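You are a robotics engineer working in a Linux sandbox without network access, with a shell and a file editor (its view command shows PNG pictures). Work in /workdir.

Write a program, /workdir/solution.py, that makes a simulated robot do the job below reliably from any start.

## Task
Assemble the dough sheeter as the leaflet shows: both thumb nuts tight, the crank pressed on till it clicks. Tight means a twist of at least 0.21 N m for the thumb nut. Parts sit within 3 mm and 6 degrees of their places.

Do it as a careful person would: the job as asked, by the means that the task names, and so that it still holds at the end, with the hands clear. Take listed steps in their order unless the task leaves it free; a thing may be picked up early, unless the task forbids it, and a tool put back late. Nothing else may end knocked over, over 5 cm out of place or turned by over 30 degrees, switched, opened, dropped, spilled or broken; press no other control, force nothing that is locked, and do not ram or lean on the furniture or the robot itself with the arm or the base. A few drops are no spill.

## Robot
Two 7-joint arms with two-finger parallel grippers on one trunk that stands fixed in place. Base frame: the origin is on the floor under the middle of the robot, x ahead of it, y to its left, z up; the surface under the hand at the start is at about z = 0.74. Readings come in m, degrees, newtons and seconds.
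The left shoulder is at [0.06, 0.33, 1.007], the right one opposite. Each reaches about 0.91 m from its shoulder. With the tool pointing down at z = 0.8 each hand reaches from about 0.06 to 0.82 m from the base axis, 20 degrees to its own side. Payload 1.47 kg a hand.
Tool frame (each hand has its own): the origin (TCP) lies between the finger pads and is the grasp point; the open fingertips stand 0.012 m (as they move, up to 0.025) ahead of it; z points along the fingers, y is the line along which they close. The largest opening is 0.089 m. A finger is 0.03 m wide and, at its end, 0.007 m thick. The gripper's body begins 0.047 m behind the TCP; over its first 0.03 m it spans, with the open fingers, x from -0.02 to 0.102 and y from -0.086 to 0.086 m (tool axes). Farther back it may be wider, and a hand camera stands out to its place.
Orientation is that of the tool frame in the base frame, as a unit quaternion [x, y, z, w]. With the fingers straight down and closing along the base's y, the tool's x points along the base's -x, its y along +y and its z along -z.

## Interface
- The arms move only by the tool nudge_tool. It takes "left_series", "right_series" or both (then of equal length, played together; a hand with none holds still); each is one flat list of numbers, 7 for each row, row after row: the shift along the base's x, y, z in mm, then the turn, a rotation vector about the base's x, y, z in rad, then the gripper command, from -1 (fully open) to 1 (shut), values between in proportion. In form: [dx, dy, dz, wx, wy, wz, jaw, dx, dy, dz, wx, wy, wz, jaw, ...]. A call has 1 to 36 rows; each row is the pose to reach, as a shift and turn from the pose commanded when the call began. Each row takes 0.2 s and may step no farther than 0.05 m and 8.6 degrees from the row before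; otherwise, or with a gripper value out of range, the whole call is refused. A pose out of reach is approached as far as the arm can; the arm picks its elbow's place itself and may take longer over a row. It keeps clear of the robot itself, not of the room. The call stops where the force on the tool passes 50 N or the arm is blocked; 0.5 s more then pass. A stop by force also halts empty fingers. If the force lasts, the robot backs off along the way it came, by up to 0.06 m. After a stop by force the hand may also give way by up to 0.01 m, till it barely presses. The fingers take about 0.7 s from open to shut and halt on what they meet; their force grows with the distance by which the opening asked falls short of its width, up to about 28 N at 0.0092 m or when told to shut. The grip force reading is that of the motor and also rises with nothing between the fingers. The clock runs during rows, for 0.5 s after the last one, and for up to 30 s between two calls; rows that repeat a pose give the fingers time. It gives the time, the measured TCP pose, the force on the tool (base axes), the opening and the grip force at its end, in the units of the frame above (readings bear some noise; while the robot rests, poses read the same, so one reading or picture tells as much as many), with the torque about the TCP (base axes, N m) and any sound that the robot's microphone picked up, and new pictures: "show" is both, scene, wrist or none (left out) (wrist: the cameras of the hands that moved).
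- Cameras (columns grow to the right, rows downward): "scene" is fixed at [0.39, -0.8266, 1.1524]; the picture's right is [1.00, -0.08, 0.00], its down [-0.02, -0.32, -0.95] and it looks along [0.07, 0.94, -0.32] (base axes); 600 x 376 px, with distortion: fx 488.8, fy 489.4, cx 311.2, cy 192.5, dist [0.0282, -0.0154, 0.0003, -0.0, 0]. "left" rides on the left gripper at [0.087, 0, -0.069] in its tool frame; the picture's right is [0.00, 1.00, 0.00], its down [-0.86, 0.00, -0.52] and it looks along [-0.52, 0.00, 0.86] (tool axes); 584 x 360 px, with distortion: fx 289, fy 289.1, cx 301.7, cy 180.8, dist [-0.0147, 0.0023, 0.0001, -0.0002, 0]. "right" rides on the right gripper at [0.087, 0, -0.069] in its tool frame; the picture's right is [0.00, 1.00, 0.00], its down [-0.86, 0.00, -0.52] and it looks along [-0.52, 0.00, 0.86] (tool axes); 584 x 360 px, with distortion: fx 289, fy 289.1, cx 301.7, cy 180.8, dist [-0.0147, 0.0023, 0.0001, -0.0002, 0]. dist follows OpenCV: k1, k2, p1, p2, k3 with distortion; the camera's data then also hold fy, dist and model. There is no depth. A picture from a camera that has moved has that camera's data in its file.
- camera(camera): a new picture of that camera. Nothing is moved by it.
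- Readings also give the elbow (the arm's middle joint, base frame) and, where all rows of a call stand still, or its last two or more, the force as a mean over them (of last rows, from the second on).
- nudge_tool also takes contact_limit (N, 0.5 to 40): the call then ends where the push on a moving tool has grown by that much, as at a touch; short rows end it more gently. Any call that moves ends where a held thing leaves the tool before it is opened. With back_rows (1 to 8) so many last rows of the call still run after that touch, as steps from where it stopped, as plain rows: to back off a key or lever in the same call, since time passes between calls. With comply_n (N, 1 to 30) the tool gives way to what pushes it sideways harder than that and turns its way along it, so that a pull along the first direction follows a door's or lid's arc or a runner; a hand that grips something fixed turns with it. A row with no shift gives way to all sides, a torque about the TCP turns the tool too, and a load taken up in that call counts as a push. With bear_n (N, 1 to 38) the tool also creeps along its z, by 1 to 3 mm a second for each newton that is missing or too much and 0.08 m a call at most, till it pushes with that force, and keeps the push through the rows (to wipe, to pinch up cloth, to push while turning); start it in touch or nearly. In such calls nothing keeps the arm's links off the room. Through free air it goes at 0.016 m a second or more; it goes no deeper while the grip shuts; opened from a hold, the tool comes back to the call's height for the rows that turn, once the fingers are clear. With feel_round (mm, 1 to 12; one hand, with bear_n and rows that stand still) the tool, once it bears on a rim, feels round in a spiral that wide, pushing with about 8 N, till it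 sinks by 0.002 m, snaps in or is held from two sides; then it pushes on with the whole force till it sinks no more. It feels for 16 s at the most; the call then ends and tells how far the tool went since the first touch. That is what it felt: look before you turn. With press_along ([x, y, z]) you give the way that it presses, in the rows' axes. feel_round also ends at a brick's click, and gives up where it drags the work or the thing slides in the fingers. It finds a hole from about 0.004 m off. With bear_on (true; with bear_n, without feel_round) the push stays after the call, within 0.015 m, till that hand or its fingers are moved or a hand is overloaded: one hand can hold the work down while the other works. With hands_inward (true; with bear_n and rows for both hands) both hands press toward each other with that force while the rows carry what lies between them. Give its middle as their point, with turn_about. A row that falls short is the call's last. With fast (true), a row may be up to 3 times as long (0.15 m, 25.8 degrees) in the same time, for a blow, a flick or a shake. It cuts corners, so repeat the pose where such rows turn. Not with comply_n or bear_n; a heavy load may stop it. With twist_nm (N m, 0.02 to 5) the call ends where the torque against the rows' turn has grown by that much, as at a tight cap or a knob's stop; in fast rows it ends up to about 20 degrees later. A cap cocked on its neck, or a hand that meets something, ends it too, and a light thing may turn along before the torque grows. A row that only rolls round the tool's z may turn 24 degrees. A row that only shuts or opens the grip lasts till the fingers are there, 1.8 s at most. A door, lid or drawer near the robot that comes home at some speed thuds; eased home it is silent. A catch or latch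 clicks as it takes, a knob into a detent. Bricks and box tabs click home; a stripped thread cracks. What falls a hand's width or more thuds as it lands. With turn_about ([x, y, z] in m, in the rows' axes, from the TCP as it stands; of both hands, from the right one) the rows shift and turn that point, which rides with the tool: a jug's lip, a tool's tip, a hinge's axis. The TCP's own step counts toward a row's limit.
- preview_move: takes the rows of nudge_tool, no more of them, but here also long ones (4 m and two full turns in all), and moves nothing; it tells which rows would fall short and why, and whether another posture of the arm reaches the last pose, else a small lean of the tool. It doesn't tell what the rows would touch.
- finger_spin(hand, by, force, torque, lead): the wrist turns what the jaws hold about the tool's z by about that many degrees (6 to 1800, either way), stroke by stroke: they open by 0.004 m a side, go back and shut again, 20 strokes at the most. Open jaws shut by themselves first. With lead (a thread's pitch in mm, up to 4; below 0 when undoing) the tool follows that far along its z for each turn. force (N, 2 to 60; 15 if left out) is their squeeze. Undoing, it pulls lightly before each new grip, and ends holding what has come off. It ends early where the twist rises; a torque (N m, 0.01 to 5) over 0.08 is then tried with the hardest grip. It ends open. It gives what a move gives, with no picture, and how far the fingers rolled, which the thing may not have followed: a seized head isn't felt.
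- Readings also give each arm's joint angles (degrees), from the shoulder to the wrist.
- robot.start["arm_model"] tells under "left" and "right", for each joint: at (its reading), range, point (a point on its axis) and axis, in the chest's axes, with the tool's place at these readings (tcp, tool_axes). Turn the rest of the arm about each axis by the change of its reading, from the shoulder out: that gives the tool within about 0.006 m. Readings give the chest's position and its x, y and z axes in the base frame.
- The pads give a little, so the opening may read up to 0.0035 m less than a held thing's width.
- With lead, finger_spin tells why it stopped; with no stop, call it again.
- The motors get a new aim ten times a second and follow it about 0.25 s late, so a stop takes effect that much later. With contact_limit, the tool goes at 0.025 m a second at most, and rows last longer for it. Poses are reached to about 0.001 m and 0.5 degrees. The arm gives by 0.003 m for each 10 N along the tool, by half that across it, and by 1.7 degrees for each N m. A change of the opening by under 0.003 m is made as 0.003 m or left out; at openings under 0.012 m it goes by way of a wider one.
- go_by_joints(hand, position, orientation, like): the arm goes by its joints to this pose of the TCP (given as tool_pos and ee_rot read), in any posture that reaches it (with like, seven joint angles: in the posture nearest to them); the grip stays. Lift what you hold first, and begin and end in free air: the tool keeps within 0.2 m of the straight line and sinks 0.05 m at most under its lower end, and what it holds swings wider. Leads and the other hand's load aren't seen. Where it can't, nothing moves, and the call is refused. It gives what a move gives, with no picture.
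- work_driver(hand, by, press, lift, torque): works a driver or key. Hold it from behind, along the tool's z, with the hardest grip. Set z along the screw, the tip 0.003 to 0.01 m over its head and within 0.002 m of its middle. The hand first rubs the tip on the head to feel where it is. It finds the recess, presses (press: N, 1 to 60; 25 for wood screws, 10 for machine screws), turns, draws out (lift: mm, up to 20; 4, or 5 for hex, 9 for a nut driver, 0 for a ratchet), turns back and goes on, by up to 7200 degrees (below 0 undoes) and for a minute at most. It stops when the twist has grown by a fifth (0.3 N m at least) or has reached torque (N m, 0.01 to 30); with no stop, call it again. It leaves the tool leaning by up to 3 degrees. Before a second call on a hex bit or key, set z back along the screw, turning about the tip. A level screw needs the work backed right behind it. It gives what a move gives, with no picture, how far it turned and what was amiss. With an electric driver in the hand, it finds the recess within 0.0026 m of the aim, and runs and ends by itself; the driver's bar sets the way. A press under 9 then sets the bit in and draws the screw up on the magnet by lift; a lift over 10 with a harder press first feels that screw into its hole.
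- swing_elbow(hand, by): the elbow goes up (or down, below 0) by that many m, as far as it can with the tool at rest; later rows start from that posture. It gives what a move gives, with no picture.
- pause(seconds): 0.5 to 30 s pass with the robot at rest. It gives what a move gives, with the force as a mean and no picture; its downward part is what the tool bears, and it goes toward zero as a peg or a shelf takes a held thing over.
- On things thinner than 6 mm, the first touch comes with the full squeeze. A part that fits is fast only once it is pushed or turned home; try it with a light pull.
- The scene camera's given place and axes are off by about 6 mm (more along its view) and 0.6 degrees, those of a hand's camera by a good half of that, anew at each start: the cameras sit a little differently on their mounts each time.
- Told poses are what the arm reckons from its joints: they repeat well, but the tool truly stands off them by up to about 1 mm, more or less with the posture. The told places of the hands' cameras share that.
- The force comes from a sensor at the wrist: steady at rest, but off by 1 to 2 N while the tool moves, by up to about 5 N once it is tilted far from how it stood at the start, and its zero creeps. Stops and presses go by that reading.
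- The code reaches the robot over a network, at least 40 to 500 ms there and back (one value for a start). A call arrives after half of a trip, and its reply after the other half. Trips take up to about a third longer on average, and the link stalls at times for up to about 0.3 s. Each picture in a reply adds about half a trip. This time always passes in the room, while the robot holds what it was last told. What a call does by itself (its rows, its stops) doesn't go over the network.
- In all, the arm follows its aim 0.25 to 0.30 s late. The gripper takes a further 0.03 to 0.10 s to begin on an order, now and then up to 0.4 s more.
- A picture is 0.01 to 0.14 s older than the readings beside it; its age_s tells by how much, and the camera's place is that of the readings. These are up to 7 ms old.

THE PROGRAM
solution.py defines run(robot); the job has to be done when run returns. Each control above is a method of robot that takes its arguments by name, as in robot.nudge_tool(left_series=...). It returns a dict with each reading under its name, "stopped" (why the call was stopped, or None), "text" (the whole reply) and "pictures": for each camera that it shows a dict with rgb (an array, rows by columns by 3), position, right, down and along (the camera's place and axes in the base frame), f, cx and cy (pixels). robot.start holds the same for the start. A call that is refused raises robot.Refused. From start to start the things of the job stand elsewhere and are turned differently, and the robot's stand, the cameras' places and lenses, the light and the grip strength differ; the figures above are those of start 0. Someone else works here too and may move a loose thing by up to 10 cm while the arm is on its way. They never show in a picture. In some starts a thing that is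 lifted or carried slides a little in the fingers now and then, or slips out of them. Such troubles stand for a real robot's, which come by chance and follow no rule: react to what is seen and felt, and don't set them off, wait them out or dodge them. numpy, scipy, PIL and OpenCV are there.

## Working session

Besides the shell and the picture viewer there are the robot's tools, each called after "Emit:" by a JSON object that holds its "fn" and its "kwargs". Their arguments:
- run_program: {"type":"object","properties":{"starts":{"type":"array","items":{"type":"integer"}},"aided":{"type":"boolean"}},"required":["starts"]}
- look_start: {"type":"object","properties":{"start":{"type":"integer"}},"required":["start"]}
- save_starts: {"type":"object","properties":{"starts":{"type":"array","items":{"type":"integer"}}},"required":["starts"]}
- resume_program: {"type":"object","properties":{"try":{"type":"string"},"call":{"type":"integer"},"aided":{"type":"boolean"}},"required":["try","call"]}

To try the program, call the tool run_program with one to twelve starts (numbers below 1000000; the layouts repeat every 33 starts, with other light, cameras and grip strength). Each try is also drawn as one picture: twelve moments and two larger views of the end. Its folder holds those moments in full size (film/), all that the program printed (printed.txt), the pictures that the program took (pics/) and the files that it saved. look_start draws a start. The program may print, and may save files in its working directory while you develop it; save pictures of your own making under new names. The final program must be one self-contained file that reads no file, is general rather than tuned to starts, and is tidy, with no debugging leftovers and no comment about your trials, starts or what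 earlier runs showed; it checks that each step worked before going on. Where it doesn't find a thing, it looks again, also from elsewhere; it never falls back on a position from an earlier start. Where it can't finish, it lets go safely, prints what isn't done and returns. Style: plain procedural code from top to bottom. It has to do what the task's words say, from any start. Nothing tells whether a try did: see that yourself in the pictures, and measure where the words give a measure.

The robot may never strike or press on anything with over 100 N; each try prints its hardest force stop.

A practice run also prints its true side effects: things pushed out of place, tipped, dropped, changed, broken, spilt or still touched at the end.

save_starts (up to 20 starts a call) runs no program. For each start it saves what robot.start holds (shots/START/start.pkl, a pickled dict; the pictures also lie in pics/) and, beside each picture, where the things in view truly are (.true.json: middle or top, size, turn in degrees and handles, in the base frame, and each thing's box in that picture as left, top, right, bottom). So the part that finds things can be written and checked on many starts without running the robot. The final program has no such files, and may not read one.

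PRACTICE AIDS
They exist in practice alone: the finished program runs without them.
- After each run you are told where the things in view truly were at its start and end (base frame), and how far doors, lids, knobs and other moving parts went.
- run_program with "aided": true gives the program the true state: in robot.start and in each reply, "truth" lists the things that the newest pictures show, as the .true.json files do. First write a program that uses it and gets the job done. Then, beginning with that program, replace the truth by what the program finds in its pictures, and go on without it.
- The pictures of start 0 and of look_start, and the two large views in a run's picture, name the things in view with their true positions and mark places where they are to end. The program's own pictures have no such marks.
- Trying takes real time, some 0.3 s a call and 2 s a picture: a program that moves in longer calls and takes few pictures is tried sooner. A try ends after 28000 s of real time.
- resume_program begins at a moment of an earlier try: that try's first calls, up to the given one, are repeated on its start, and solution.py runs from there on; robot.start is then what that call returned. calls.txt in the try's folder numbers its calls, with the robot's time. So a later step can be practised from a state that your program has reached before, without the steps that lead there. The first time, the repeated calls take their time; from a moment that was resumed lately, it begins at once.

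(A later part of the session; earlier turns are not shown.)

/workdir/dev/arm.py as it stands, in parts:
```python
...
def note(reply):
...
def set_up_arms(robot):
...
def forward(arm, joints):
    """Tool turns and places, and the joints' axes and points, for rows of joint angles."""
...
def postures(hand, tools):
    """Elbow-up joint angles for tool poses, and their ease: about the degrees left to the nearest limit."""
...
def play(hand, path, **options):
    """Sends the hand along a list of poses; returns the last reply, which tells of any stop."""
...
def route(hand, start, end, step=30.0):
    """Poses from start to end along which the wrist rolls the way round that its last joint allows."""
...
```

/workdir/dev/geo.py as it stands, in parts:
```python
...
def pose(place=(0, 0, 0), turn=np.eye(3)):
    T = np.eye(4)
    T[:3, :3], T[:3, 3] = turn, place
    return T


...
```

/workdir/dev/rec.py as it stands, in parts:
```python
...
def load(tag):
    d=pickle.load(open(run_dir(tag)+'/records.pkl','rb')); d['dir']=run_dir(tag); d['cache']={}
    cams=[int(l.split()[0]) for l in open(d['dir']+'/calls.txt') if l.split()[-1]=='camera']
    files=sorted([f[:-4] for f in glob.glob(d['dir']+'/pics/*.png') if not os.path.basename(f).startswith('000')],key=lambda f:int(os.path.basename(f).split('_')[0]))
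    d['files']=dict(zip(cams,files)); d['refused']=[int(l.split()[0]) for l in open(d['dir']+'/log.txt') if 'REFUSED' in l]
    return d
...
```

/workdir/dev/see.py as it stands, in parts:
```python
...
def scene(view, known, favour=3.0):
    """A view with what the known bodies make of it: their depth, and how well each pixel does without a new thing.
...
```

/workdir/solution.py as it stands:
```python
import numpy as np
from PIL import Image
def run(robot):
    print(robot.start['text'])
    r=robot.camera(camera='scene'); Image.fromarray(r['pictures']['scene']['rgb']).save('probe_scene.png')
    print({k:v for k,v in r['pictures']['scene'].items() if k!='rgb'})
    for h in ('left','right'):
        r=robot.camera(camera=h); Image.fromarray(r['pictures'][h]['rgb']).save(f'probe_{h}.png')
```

View /workdir/tmp/l.png

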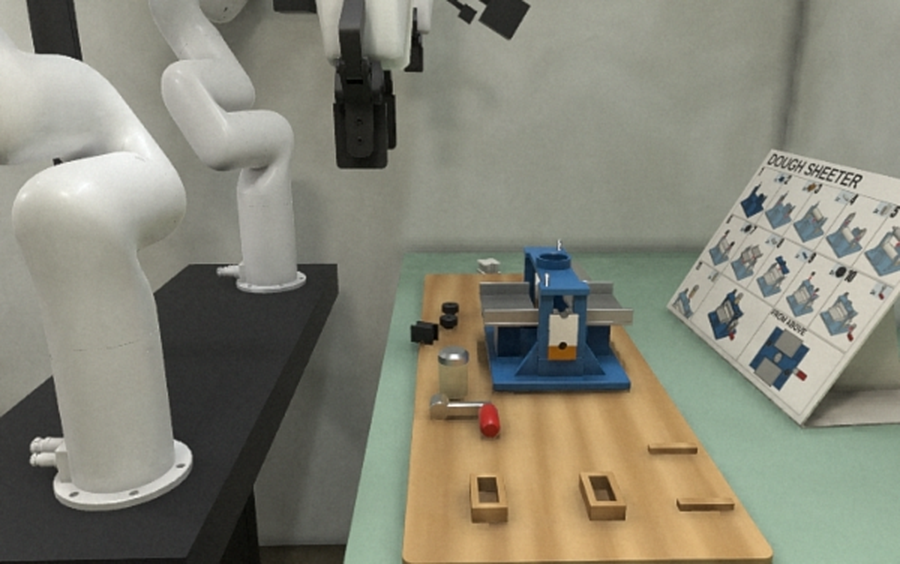

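```bash
cd /workdir; python3 - <<'E'
import json,glob,os
out={}
for f in glob.glob('shots/*/pics/*scene.true.json'):
    s=int(f.split('/')[1]); d=json.load(open(f)); d=d if isinstance(d,list) else d.get('things',d)
    for t in d:
        if t['name']=='sheeter frame': out[s%33]=[round(1000*v) for v in t['centre'][:2]]
print(sorted(out.items()))
E
cd dev; cat build.py; cat > x2.py <<'E'
from job import *
def run(robot):
    np.set_printoptions(suppress=True,precision=0,linewidth=200)
    set_up_arms(robot); h='left'; a=arms[h]
    def show(tag): print(tag,a['tool'][:3,3],'J',a['joints'],'E',a['elbow'],'E0',forward(a,postures(h,a['tool'])[0])[3][0,3])
    def go(to,n=6):
        p=route(h,a['aim'],to)[1:]
        for k in range(0,len(p),n): play(h,p[k:k+n]); show(' ')
    def P(x,y,z,t): return pose((x,y,z),rot(Z,t)@DOWN)
    play('right',route('right',arms['right']['aim'],P(330,-480,1090,180))[1:])
    show('start'); go(P(330,360,1090,180)); 
    print(note(robot.swing_elbow(hand=h,by=0.15))['text'].split('\n')[-1]); show('swung')
    for place in ((330,360,1090),(500,150,950)):
        print('place',place); go(P(*place,180))
        print('roll+'); go(P(*place,320)); print('back'); go(P(*place,180)); print('roll-'); go(P(*place,40)); print('back'); go(P(*place,180))
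        note(robot.pause(seconds=3)); show('paused')
    print('to near'); go(P(280,150,950,180),3); print('to park'); go(P(330,360,1090,180),3)
    like=postures(h,a['aim'])[0][0]+(-25,0,25,0,0,0,0)
    r=note(robot.go_by_joints(hand=h,position=list(a['aim'][:3,3]/1000),orientation=list(Rotation.from_matrix(a['aim'][:3,:3]).as_quat()),like=list(like))); print(like,r['t']); show('joints'); a['aim']=a['tool']
    print('to far'); go(P(500,150,950,180),3); print('to park'); go(P(330,360,1090,180),3)
    print('tilt'); go(pose((400,300,950),rot(X,40)@rot(Z,180)@DOWN),3); go(pose((400,300,950),rot(X,-40)@rot(Z,180)@DOWN),3)
    print(note(robot.swing_elbow(hand=h,by=0.15))['text'].split('\n')[-1]); show('swung')
    go(P(330,360,1090,180),4)
E
python3 build.py geo parts arm x2 && sed -i 's/^from job import.*//' ../solution.py
```

```text
[(0, [425, 80]), (2, [525, -20]), (3, [575, -20]), (4, [525, -70]), (5, [475, -70]), (6, [425, 30]), (7, [425, 130]), (8, [475, 30]), (9, [475, -70]), (10, [475, 30]), (11, [525, 30]), (12, [425, 30]), (13, [475, -20]), (14, [475, 80]), (15, [475, 30]), (16, [475, 80]), (17, [425, 80]), (18, [475, -70]), (19, [425, 30]), (20, [575, -20]), (21, [475, 30]), (22, [675, -20]), (23, [425, -70]), (24, [425, 130]), (25, [625, 30]), (26, [525, 30]), (27, [425, -70]), (28, [475, -20]), (29, [425, 30]), (30, [575, -20]), (31, [425, 30]), (32, [625, 30])]
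import sys,re
out=[]
for f in sys.argv[1:]:
    s=open(f'/workdir/dev/{f}.py').read()
    s=re.sub(r'^from (geo|parts|arm|fit|room|see|plan|find|job|dbg) import \*\n','',s,flags=re.M)
    out.append(s.strip('\n'))
open('/workdir/solution.py','w').write('\n\n\n'.join(out)+'\n')
```

Emit:
{"fn": "run_program", "kwargs": {"starts": [73], "aided": true}}

```text
start 73: the program ran to its end; ended at 104 s after 60 calls; force stops 0; side effects: none; picture: runs/021_start73/film.png
truly, at the start (base frame, m): bottom bearing middle [0.549, 0.139, 0.761], turned 79.0 degrees; bottom bearing middle [0.231, 0.278, 0.756], turned 121.0 degrees; middle bearing middle [0.346, 0.43, 0.772], turned 2.0 degrees; middle bearing middle [0.381, 0.324, 0.772], turned -43.0 degrees; top bearing middle [0.287, 0.272, 0.765], turned 137.0 degrees; top bearing middle [0.258, 0.529, 0.765], turned -90.0 degrees; white roller middle [0.444, 0.41, 0.779], turned 0.0 degrees; steel roller middle [0.514, 0.399, 0.779], turned 0.0 degrees; feed plate middle [0.418, -0.307, 0.765], turned -90.0 degrees; feed plate middle [0.283, -0.305, 0.758], turned 6.0 degrees; top bridge middle [0.518, -0.17, 0.77], turned -90.0 degrees; flour duster middle [0.604, 0.055, 0.758], turned -93.0 degrees; thumb nut middle [0.306, 0.488, 0.76], turned 71.0 degrees; thumb nut middle [0.249, 0.125, 0.76], turned -135.0 degrees; crank handle middle [0.303, -0.055, 0.763], turned 0.0 degrees; sheeter frame middle [0.425, 0.13, 0.825], turned -90.0 degrees
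truly, at the end (base frame, m): bottom bearing middle [0.549, 0.139, 0.761], turned 79.0 degrees; middle bearing middle [0.346, 0.43, 0.772], turned 2.0 degrees; middle bearing middle [0.381, 0.324, 0.772], turned -43.0 degrees; top bearing middle [0.287, 0.272, 0.765], turned 137.0 degrees; top bearing middle [0.258, 0.529, 0.765], turned -90.0 degrees; white roller middle [0.444, 0.41, 0.779], turned 0.0 degrees; steel roller middle [0.514, 0.399, 0.779], turned 0.0 degrees; feed plate middle [0.418, -0.307, 0.765], turned -90.0 degrees; feed plate middle [0.283, -0.305, 0.758], turned 6.0 degrees; top bridge middle [0.518, -0.17, 0.77], turned -90.0 degrees; flour duster middle [0.604, 0.055, 0.758], turned -93.0 degrees; thumb nut middle [0.306, 0.488, 0.76], turned 71.0 degrees; thumb nut middle [0.249, 0.125, 0.76], turned -135.0 degrees; crank handle middle [0.303, -0.055, 0.763], turned 0.0 degrees; sheeter frame middle [0.425, 0.13, 0.825], turned -90.0 degrees; sheeter board middle [0.4, 0.13, 0.76], turned -90.0 degrees
.  62.  26.] E [ -33.  342. 1289.] E0 [ -12.  377. 1292.]
  [279. 150. 950.] J [ 20. -39.  17. 152.  12.  66.  28.] E [ -82.  364. 1266.] E0 [ -45.  416. 1272.]
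to park
  [297. 220. 997.] J [ 15. -44.   8. 148.   6.  76.  19.] E [-104.  367. 1252.] E0 [ -91.  400. 1254.]
  [ 313.  290. 1043.] J [ 11. -45.  -1. 141.  -1.  83.  10.] E [-106.  363. 1252.] E0 [-107.  356. 1252.]
  [ 330.  360. 1090.] J [  8. -41.  -9. 131.  -6.  89.   1.] E [ -90.  359. 1263.] E0 [ -88.  313. 1265.]
[-31. -40.  25. 131.  -0.  89.  -6.] 80.3
joints [ 330.  360. 1090.] J [-29. -42.  14. 131.  10.  90. -18.] E [ -72.  243. 1259.] E0 [ -88.  314. 1265.]
to far
  [ 376.  302. 1052.] J [-27. -35.  24. 132.  14.  82.  -9.] E [ -47.  253. 1274.] E0 [ -49.  340. 1284.]
  [ 423.  246. 1013.] J [-26. -25.  33. 129.  14.  73.   0.] E [  -2.  267. 1291.] E0 [   9.  342. 1300.]
  [469. 188. 976.] J [-27. -10.  44. 123.   8.  64.  13.] E [  64.  292. 1302.] E0 [  75.  325. 1304.]
  [500. 151. 950.] J [-25.   3.  48. 118.  -2.  60.  24.] E [ 122.  316. 1298.] E0 [ 118.  307. 1298.]
to park
  [453. 208. 987.] J [-29. -16.  42. 126.  12.  67.   7.] E [  38.  277. 1299.] E0 [  52.  333. 1304.]
  [ 407.  265. 1026.] J [-27. -30.  31. 131.  15.  76.  -4.] E [ -21.  258. 1284.] E0 [ -13.  344. 1295.]
  [ 361.  322. 1064.] J [-28. -38.  21. 132.  13.  84. -13.] E [ -57.  245. 1267.] E0 [ -65.  333. 1277.]
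  [ 330.  361. 1090.] J [-29. -42.  14. 131.  10.  90. -18.] E [ -72.  241. 1259.] E0 [ -88.  313. 1265.]
tilt
  [ 365.  330. 1020.] J [-31. -41.  36. 139.   2.  75.  -3.] E [ -60.  221. 1257.] E0 [ -44.  357. 1284.]
  [400. 300. 950.] J [-45. -32.  66. 138. -10.  68.  19.] E [  -1.  200. 1268.] E0 [  56.  332. 1305.]
  [400. 300. 949.] J [-34. -30.  45. 142.   4.  63.   5.] E [ -15.  233. 1278.] E0 [   9.  345. 1300.]
  [401. 300. 950.] J [-29. -28.  29. 143.  19.  63. -12.] E [ -11.  261. 1288.] E0 [ -12.  334. 1296.]
  [401. 300. 950.] J [-28. -22.  16. 142.  33.  69. -28.] E [  11.  288. 1298.] E0 [   4.  320. 1299.]
  [400. 300. 949.] J [-28. -16.   9. 141.  41.  76. -38.] E [  37.  309. 1303.] E0 [  33.  321. 1303.]
chest axes: [[1.0, 0.0, 0.0], [0.0, 1.0, 0.0], [0.0, 0.0, 1.0]]
swung [400. 300. 949.] J [-28. -16.   9. 141.  41.  76. -38.] E [  37.  309. 1303.] E0 [  32.  321. 1303.]
  [ 353.  340. 1043.] J [-32. -37.  14. 136.  21.  85. -23.] E [ -48.  248. 1272.] E0 [ -64.  303. 1276.]
  [ 329.  360. 1090.] J [-34. -43.  17. 131.  12.  91. -21.] E [ -66.  226. 1256.] E0 [ -88.  313. 1265.]
```

```bash
cd /workdir/runs/021_start73; head -62 printed.txt | cut -c1-130 | awk 'NR<12 || NR%2==0 || /roll|back|place|paus/'
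```

```text
start [ 438.  427. 1016.] J [-38. -18.  21. 126.   7.  71. 160.] E [  36.  287. 1301.] E0 [  26.  321. 1303.]
  [ 409.  409. 1034.] J [-30. -24.  14. 129.   6.  75. 115.] E [   1.  282. 1295.] E0 [  -8.  315. 1296.]
  [ 382.  392. 1055.] J [-20. -30.   7. 130.   3.  79.  72.] E [ -34.  290. 1287.] E0 [ -39.  311. 1287.]
  [ 354.  374. 1074.] J [ -8. -36.  -0. 131.  -0.  84.  31.] E [ -68.  312. 1275.] E0 [ -67.  311. 1275.]
  [ 330.  360. 1090.] J [  2. -41.  -5. 131.  -4.  89.  -2.] E [ -91.  341. 1264.] E0 [ -89.  314. 1264.]
chest axes: [[1.0, 0.0, 0.0], [0.0, 1.0, 0.0], [0.0, 0.0, 1.0]]
swung [ 330.  360. 1090.] J [  2. -40.  -5. 131.  -4.  89.  -2.] E [ -90.  340. 1264.] E0 [ -88.  314. 1265.]
place (330, 360, 1090)
  [ 330.  360. 1090.] J [  2. -40.  -5. 131.  -4.  89.  -2.] E [ -90.  340. 1264.] E0 [ -88.  314. 1265.]
roll+
  [ 330.  360. 1090.] J [-11. -40.   3. 131.   2.  89.  38.] E [ -86.  299. 1265.] E0 [ -88.  314. 1265.]
  [ 330.  360. 1090.] J [-24. -41.  11. 131.   7.  90.  78.] E [ -76.  258. 1262.] E0 [ -87.  314. 1265.]
back
  [ 330.  360. 1090.] J [-11. -40.   3. 131.   2.  89.  38.] E [ -85.  300. 1265.] E0 [ -87.  314. 1265.]
roll-
  [ 330.  360. 1090.] J [ 28. -44. -21. 130. -15.  92. -82.] E [ -81.  426. 1251.] E0 [ -87.  314. 1265.]
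back
  [ 330.  359. 1090.] J [ 14. -41. -13. 131.  -8.  90. -42.] E [ -88.  379. 1261.] E0 [ -87.  314. 1266.]
paused [ 330.  360. 1090.] J [  1. -40.  -5. 131.  -3.  89.  -3.] E [ -89.  336. 1265.] E0 [ -87.  314. 1266.]
place (500, 150, 950)
  [ 424.  244. 1013.] J [  6. -20.   7. 129.   2.  71.  11.] E [   8.  329. 1300.] E0 [  11.  342. 1300.]
roll+
  [500. 150. 950.] J [ 11.   2.  12. 118.  -0.  60. 116.] E [ 119.  308. 1298.] E0 [ 118.  306. 1298.]
back
  [500. 150. 950.] J [ 10.   2.  12. 117.  -0.  60.  69.] E [ 119.  308. 1298.] E0 [ 119.  306. 1298.]
roll-
  [500. 150. 950.] J [  8.   2.  14. 117.  -1.  61. -71.] E [ 120.  308. 1298.] E0 [ 119.  306. 1298.]
back
  [500. 149. 950.] J [  9.   2.  13. 117.  -1.  61. -24.] E [ 120.  308. 1298.] E0 [ 119.  306. 1298.]
paused [500. 150. 950.] J [ 10.   2.  12. 117.  -0.  61.  22.] E [ 120.  308. 1298.] E0 [ 119.  306. 1298.]
  [418. 150. 949.] J [ 12. -12.  14. 133.   4.  59.  24.] E [  44.  320. 1304.] E0 [  51.  334. 1304.]
  [279. 150. 950.] J [ 20. -39.  17. 152.  12.  66.  28.] E [ -82.  364. 1266.] E0 [ -45.  416. 1272.]
  [297. 220. 997.] J [ 15. -44.   8. 148.   6.  76.  19.] E [-104.  367. 1252.] E0 [ -91.  400. 1254.]
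  [ 330.  360. 1090.] J [  8. -41.  -9. 131.  -6.  89.   1.] E [ -90.  359. 1263.] E0 [ -88.  313. 1265.]
joints [ 330.  360. 1090.] J [-29. -42.  14. 131.  10.  90. -18.] E [ -72.  243. 1259.] E0 [ -88.  314. 1265.]
  [ 376.  302. 1052.] J [-27. -35.  24. 132.  14.  82.  -9.] E [ -47.  253. 1274.] E0 [ -49.  340. 1284.]
  [469. 188. 976.] J [-27. -10.  44. 123.   8.  64.  13.] E [  64.  292. 1302.] E0 [  75.  325. 1304.]
to park
```

```bash
cd /workdir/runs; for s in 68 69 70 71 72 73; do grep -B2 -A3 "feel_round: " 018_start$s/log.txt | sed 's/head pan, tilt: [^|]*| //; s/| head pan, tilt: [^]]*]//; s/; the commanded pose now lies on the row.s line, as far along as the tool got//; s/hardest press of base, trunk or arm so far: 41 N | stops so far: . | //; s/ | hardest press.*so far: [0-9]//;s/the [a-z]* tool went since the first touch/went/; s/stopped in row . ([a-z]* hand): //' | grep -E "line_up|>>" | awk -v s=$s '{$2=""; print s, $0}' | cut -c1-175 | grep -vE "^72 (2|3)[0-9][0-9] "; done
```

```text
68 386  line_up right <-59.5 0.0 69.0|0 0 0> -> (<-60.5 57.7 99.4|179 1 -0>, 0.00)
68 388  >> TOUCH right at [-60.4 58.2 110.3] F [-0.3 0.2 -1.5] w 4.90
68 389  >> went: [-0.0006, -0.0008, -0.0001] right at [-61.0 57.8 99.5] F [5.7 1.5 3.0] w 5.30
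68 449  line_up right <20.5 85.0 146.2|0 0 0> -> (<19.8 85.4 166.0|46 172 -1>, 0.00)
68 451  >> TOUCH right at [19.3 86.1 172.7] F [-0.4 0.3 0.5] w 27.30
68 452  >> went: [-0.0006, -0.0007, -0.0076] | it sank and bears again, or is held from two sides; the commanded pose is now the measured one right at [19.2 85.5 165.2] F [0.2
69 634  line_up right <-20.5 -85.0 146.2|0 0 0> -> (<-28.0 -86.3 167.4|177 23 -4>, 0.00)
69 636  >> TOUCH right at [-27.4 -86.7 174.2] F [-0.2 -0.4 0.0] w 28.50
69 637  >> went: [-0.0004, -0.0002, -0.0002] | it sank and bears again, or is held from two sides; the commanded pose is now the measured one right at [-28.5 -86.8 166.5] F [0
69 677  line_up right <0.0 -104.5 98.0|0 0 0> -> (<26.8 -121.8 125.2|180 -0 -1>, -0.00)
69 679  >> TOUCH right at [26.0 -136.3 124.5] F [-0.4 -0.6 -0.6] w 10.60
69 680  >> went: [0.0005, 0.0005, 0.0006] right at [27.2 -123.1 125.1] F [-3.9 -6.7 -0.1] w 11.00
70 602  line_up right <0.0 -104.5 98.0|0 0 0> -> (<26.4 -121.6 126.4|180 -0 -0>, -0.00)
70 604  >> TOUCH right at [26.3 -135.8 125.4] F [0.1 0.9 -3.3] w 10.90
70 605  >> went: [0.0022, 0.0004, -0.0012] right at [29.3 -122.9 124.4] F [-7.7 -6.4 0.5] w 11.20
70 643  line_up left <0.0 0.0 160.0|0 0 0> -> (<0.2 0.2 171.9|174 -47 -0>, 0.00)
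70 645  >> TOUCH left at [0.6 0.5 182.5] F [0.1 1.9 0.0] w 36.40
70 646  >> went: [-0.0016, 0.0012, 0.0002] | it sank and bears again, or is held from two sides; the commanded pose is now the measured one left at [-1.4 1.2 172.5] F [0.9 1.8
71 501  line_up right <20.5 85.0 146.2|0 0 0> -> (<21.2 85.7 165.0|166 68 -2>, 0.00)
71 503  >> TOUCH right at [21.0 85.4 171.5] F [-1.0 -0.7 -0.7] w 26.90
71 504  >> went: [-0.0003, -0.0003, -0.0003] right at [20.3 84.9 164.0] F [4.4 1.8 3.7] w 26.90
71 631  line_up right <0.0 0.0 160.0|0 0 0> -> (<0.4 0.4 172.9|166 69 -0>, 0.00)
71 633  >> TOUCH right at [0.2 0.5 183.3] F [-0.4 0.0 -0.5] w 36.30
71 634  >> went: [-0.0006, -0.0002, -0.0106] | it sank and bears again, or is held from two sides; the commanded pose is now the measured one right at [-0.5 0.0 172.5] F [-0.1
72 625  line_up right <59.5 0.0 69.0|0 0 0> -> (<59.0 -57.6 99.1|-180 0 -1>, 0.00)
72 627  >> TOUCH right at [59.1 -57.4 111.0] F [0.4 0.2 -1.3] w 4.70
72 628  >> went: [-0.0008, -0.0012, -0.0114] | it sank and bears again, or is held from two sides; the commanded pose is now the measured one right at [58.7 -58.5 99.2] F [0.8
72 657  line_up left <-59.5 0.0 69.0|0 0 0> -> (<-53.7 57.1 102.7|178 -0 -25>, 1.21)
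72 659  >> TOUCH left at [-54.1 56.9 114.4] F [0.9 0.1 -0.6] w 4.70
72 660  >> went: [0.0002, 0.0012, -0.01] | it sank and bears again, or is held from two sides; the commanded pose is now the measured one left at [-53.6 58.8 103.2] F [0.7 0.1
72 724  line_up right <20.5 85.0 146.2|0 0 0> -> (<35.5 81.2 157.8|-169 23 46>, 0.00)
72 726  >> TOUCH right at [35.6 81.3 165.2] F [0.2 -0.6 -0.3] w 27.40
72 727  >> went: [-0.0002, -0.0009, -0.0004] right at [36.1 79.7 157.6] F [-6.6 -5.4 6.8] w 27.40
72 931  line_up right <0.0 -104.5 98.0|0 0 0> -> (<25.7 -122.1 125.9|-180 1 0>, -0.00)
72 933  >> TOUCH right at [25.8 -136.1 125.1] F [-0.4 0.4 -2.5] w 11.20
72 934  >> went: [0.0029, 0.0009, 0.001] right at [29.1 -123.1 126.4] F [-4.9 -7.0 -4.4] w 11.20
72 971  line_up left <0.0 0.0 160.0|0 0 0> -> (<0.4 1.0 171.5|-174 47 0>, 0.00)
72 973  >> TOUCH left at [0.5 1.4 182.6] F [0.2 0.7 0.2] w 36.40
72 974  >> went: [-0.0008, 0.0024, 0.0] left at [-0.1 3.8 172.6] F [-1.5 -7.2 8.0] w 36.40
72 1006  line_up left <0.0 0.0 160.0|0 0 0> -> (<0.8 0.6 170.9|174 -47 -1>, 0.00)
72 1008  >> TOUCH left at [0.7 1.2 183.1] F [0.6 0.3 0.0] w 36.00
72 1009  >> went: [-0.0012, 0.0015, 0.0001] | it sank and bears again, or is held from two sides; the commanded pose is now the measured one left at [-0.5 2.6 173.1] F [1.2 0.
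73 348  line_up right <0.0 -85.0 110.7|0 0 0> -> (<-8.6 -84.9 131.3|-0 180 0>, 0.82)
73 350  >> TOUCH right at [-8.1 -85.0 154.1] F [-0.3 -0.2 0.1] w 22.70
73 351  >> went: [-0.0011, -0.0006, -0.0002] | it sank and bears again, or is held from two sides; the commanded pose is now the measured one right at [-9.4 -85.6 131.1] F [0.
73 576  line_up left <-20.5 -85.0 146.2|0 0 0> -> (<-20.3 -84.7 166.9|159 66 -23>, 0.00)
73 578  >> TOUCH left at [-20.2 -84.7 174.8] F [0.3 1.2 0.8] w 27.20
73 579  >> went: [0.0, 0.0001, -0.0001] | it sank and bears again, or is held from two sides; the commanded pose is now the measured one left at [-19.9 -84.1 167.5] F [0.5 0.5
```

```bash
cd /workdir/runs; grep -h "finger_spin" 018_start68/log.txt | cut -c1-330 | head -4; for s in 69 70 71 72 73; do grep -h "finger_spin" 018_start$s/log.txt | sed 's/head pan, tilt: [^|]*| //' | grep -oE "(rolled[^|]{0,12}|rose to the torque|stopped.{0,60})" | tr '\n' ' ' | cut -c1-420; echo; done; cat ../dev/p2.py
```

```text
 465  930    >> finger_spin fingers rolled: 1070.0 | strokes: 7 right at [20.1 84.5 164.2] F [0.2 0.2 0.2] w 42.00
 466  990    >> finger_spin fingers rolled: 900.0 | strokes: 6 right at [20.0 85.0 163.1] F [0.1 0.4 0.1] w 42.00
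 467 1032    >> finger_spin fingers rolled: 206.0 | strokes: 5 | stopped: the twist at the wrist rose to the torque asked for right at [19.6 85.6 163.1] F [0.5 0.0 0.2] w 42.30
 514 1182    >> finger_spin fingers rolled: 1100.0 | strokes: 7 right at [-20.6 -84.9 163.9] F [0.2 0.0 0.0] w 41.30
rolled: 1060.0  rolled: 900.0  rolled: 206.0  stopped: the twist at the wrist rose to the torque asked for right  rolled: 1060.0  rolled: 900.0  rolled: 206.0  stopped: the twist at the wrist rose to the torque asked for right  

rolled: 1050.0  rolled: 910.0  rolled: 208.0  stopped: the twist at the wrist rose to the torque asked for right  rolled: 1040.0  rolled: 900.0  rolled: 234.0  stopped: the twist at the wrist rose to the torque asked for right  

rolled: 1070.0  rolled: 900.0  rolled: 197.0  stopped: the twist at the wrist rose to the torque asked for right  rolled: 1080.0  rolled: 900.0  rolled: 206.0  stopped: the twist at the wrist rose to the torque asked for left a 

rolled: 1050.0  rolled: 910.0  rolled: 221.0  stopped: the twist at the wrist rose to the torque asked for right  rolled: 1060.0  rolled: 940.0  rolled: 172.0  stopped: the twist at the wrist rose to the torque asked for left a 

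rolled: 1070.0  rolled: 900.0  rolled: 206.0  stopped: the twist at the wrist rose to the torque asked for right  rolled: 1040.0  rolled: 900.0  rolled: 231.0  stopped: the twist at the wrist rose to the torque asked for left a 

from data import *
from job import *
import time,sys
from multiprocessing import Pool
def setup(d):
    class R: start={'chest position':[0,0,1.0068],'chest axes':np.eye(3),'arm_model':d['model']}
    for h in HANDS:
        R.start.update({h+'_tool_pos':[0,0,0],h+'_ee_rot':[0,1,0,0],h+'_grip_width':0,h+'_force':[0,0,0],h+'_elbow':[0,0,0],h+'_joint angles':[0]*7})
    set_up_arms(R); world['turn']='left'
def describe(name,m,seat):
    g=m['grip']; tool=m['pose']@g['pose']; tip=apply(g['pose'],Z*fingertip(g['width']))
    o=f"{m['hand'][0]} c{m['cost']:.1f} w{g['width']:.0f} gc{g['cost']:.1f} tip{tip.round()} tilt{np.degrees(np.arccos(min(1,-tool[2,2]))):.0f}"
    if m['spot'] is not None:
        t=m['spot']@g['pose']; return o+f" -> spot{(m['spot'][:2,3]-world['frame'][:2,3]).round()} up{m['spot'][2,2]:.0f} tilt{np.degrees(np.arccos(min(1,-t[2,2]))):.0f}"
    return o
def one(r):
    d=load(r); reset(d); setup(d); out=[f"== {r[-2:]} {world['frame'][:2,3].round()}"]
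    if 'leaflet' not in world: world['leaflet']=shifted(world['frame'],(240,-50,-12))
    things.extend(pickle.load(open(f'../tmp/found{r[-2:]}.pkl','rb')))
    for name,place in STEPS:
        seat=pose(place)
        if not loose(name): out.append('  none '+name); continue
        th=loose(name)[0]; o=f"  {name} at{(centre_of(th)-world['frame'][:3,3]).round()} up{th['pose'][2,2]:.1f}:"
        for k in range(5):
            t0=time.time(); m=plan(th,seat)
            if m is None: o+=' NO PLAN'; break
            o+=f"\n       [{time.time()-t0:.1f}s] "*(k>0)+f" [{time.time()-t0:.1f}s] "*(k==0)+describe(name,m,seat)
            if m['spot'] is None:
                h=m['hand']; arms[h].update(held=th,width=m['grip']['width']); arms[h]['in hand']=inverse(m['grip']['pose']); th['state']='held'
                goal,lift=choose_goal(h,seat); t=goal@m['grip']['pose']; o+=f" => lift{lift:.0f} tilt{np.degrees(np.arccos(min(1,-t[2,2]))):.0f} x{t[:3,0].round(1)}"; arms[h]['held']=None
                break
            th['pose']=m['spot']
        th.update(state='mounted',seat=seat if name!='thumb nut' else shifted(seat,-8.5*Z)); out.append(o)
    return '\n'.join(out)
if __name__=='__main__':
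    with Pool(2) as p:
        for o in p.imap(one,[r for r in RUNS if len(sys.argv)<2 or r[-2:] in sys.argv[1:]]): print(o.replace('. ',' ').replace('.]',']'),flush=True)
```

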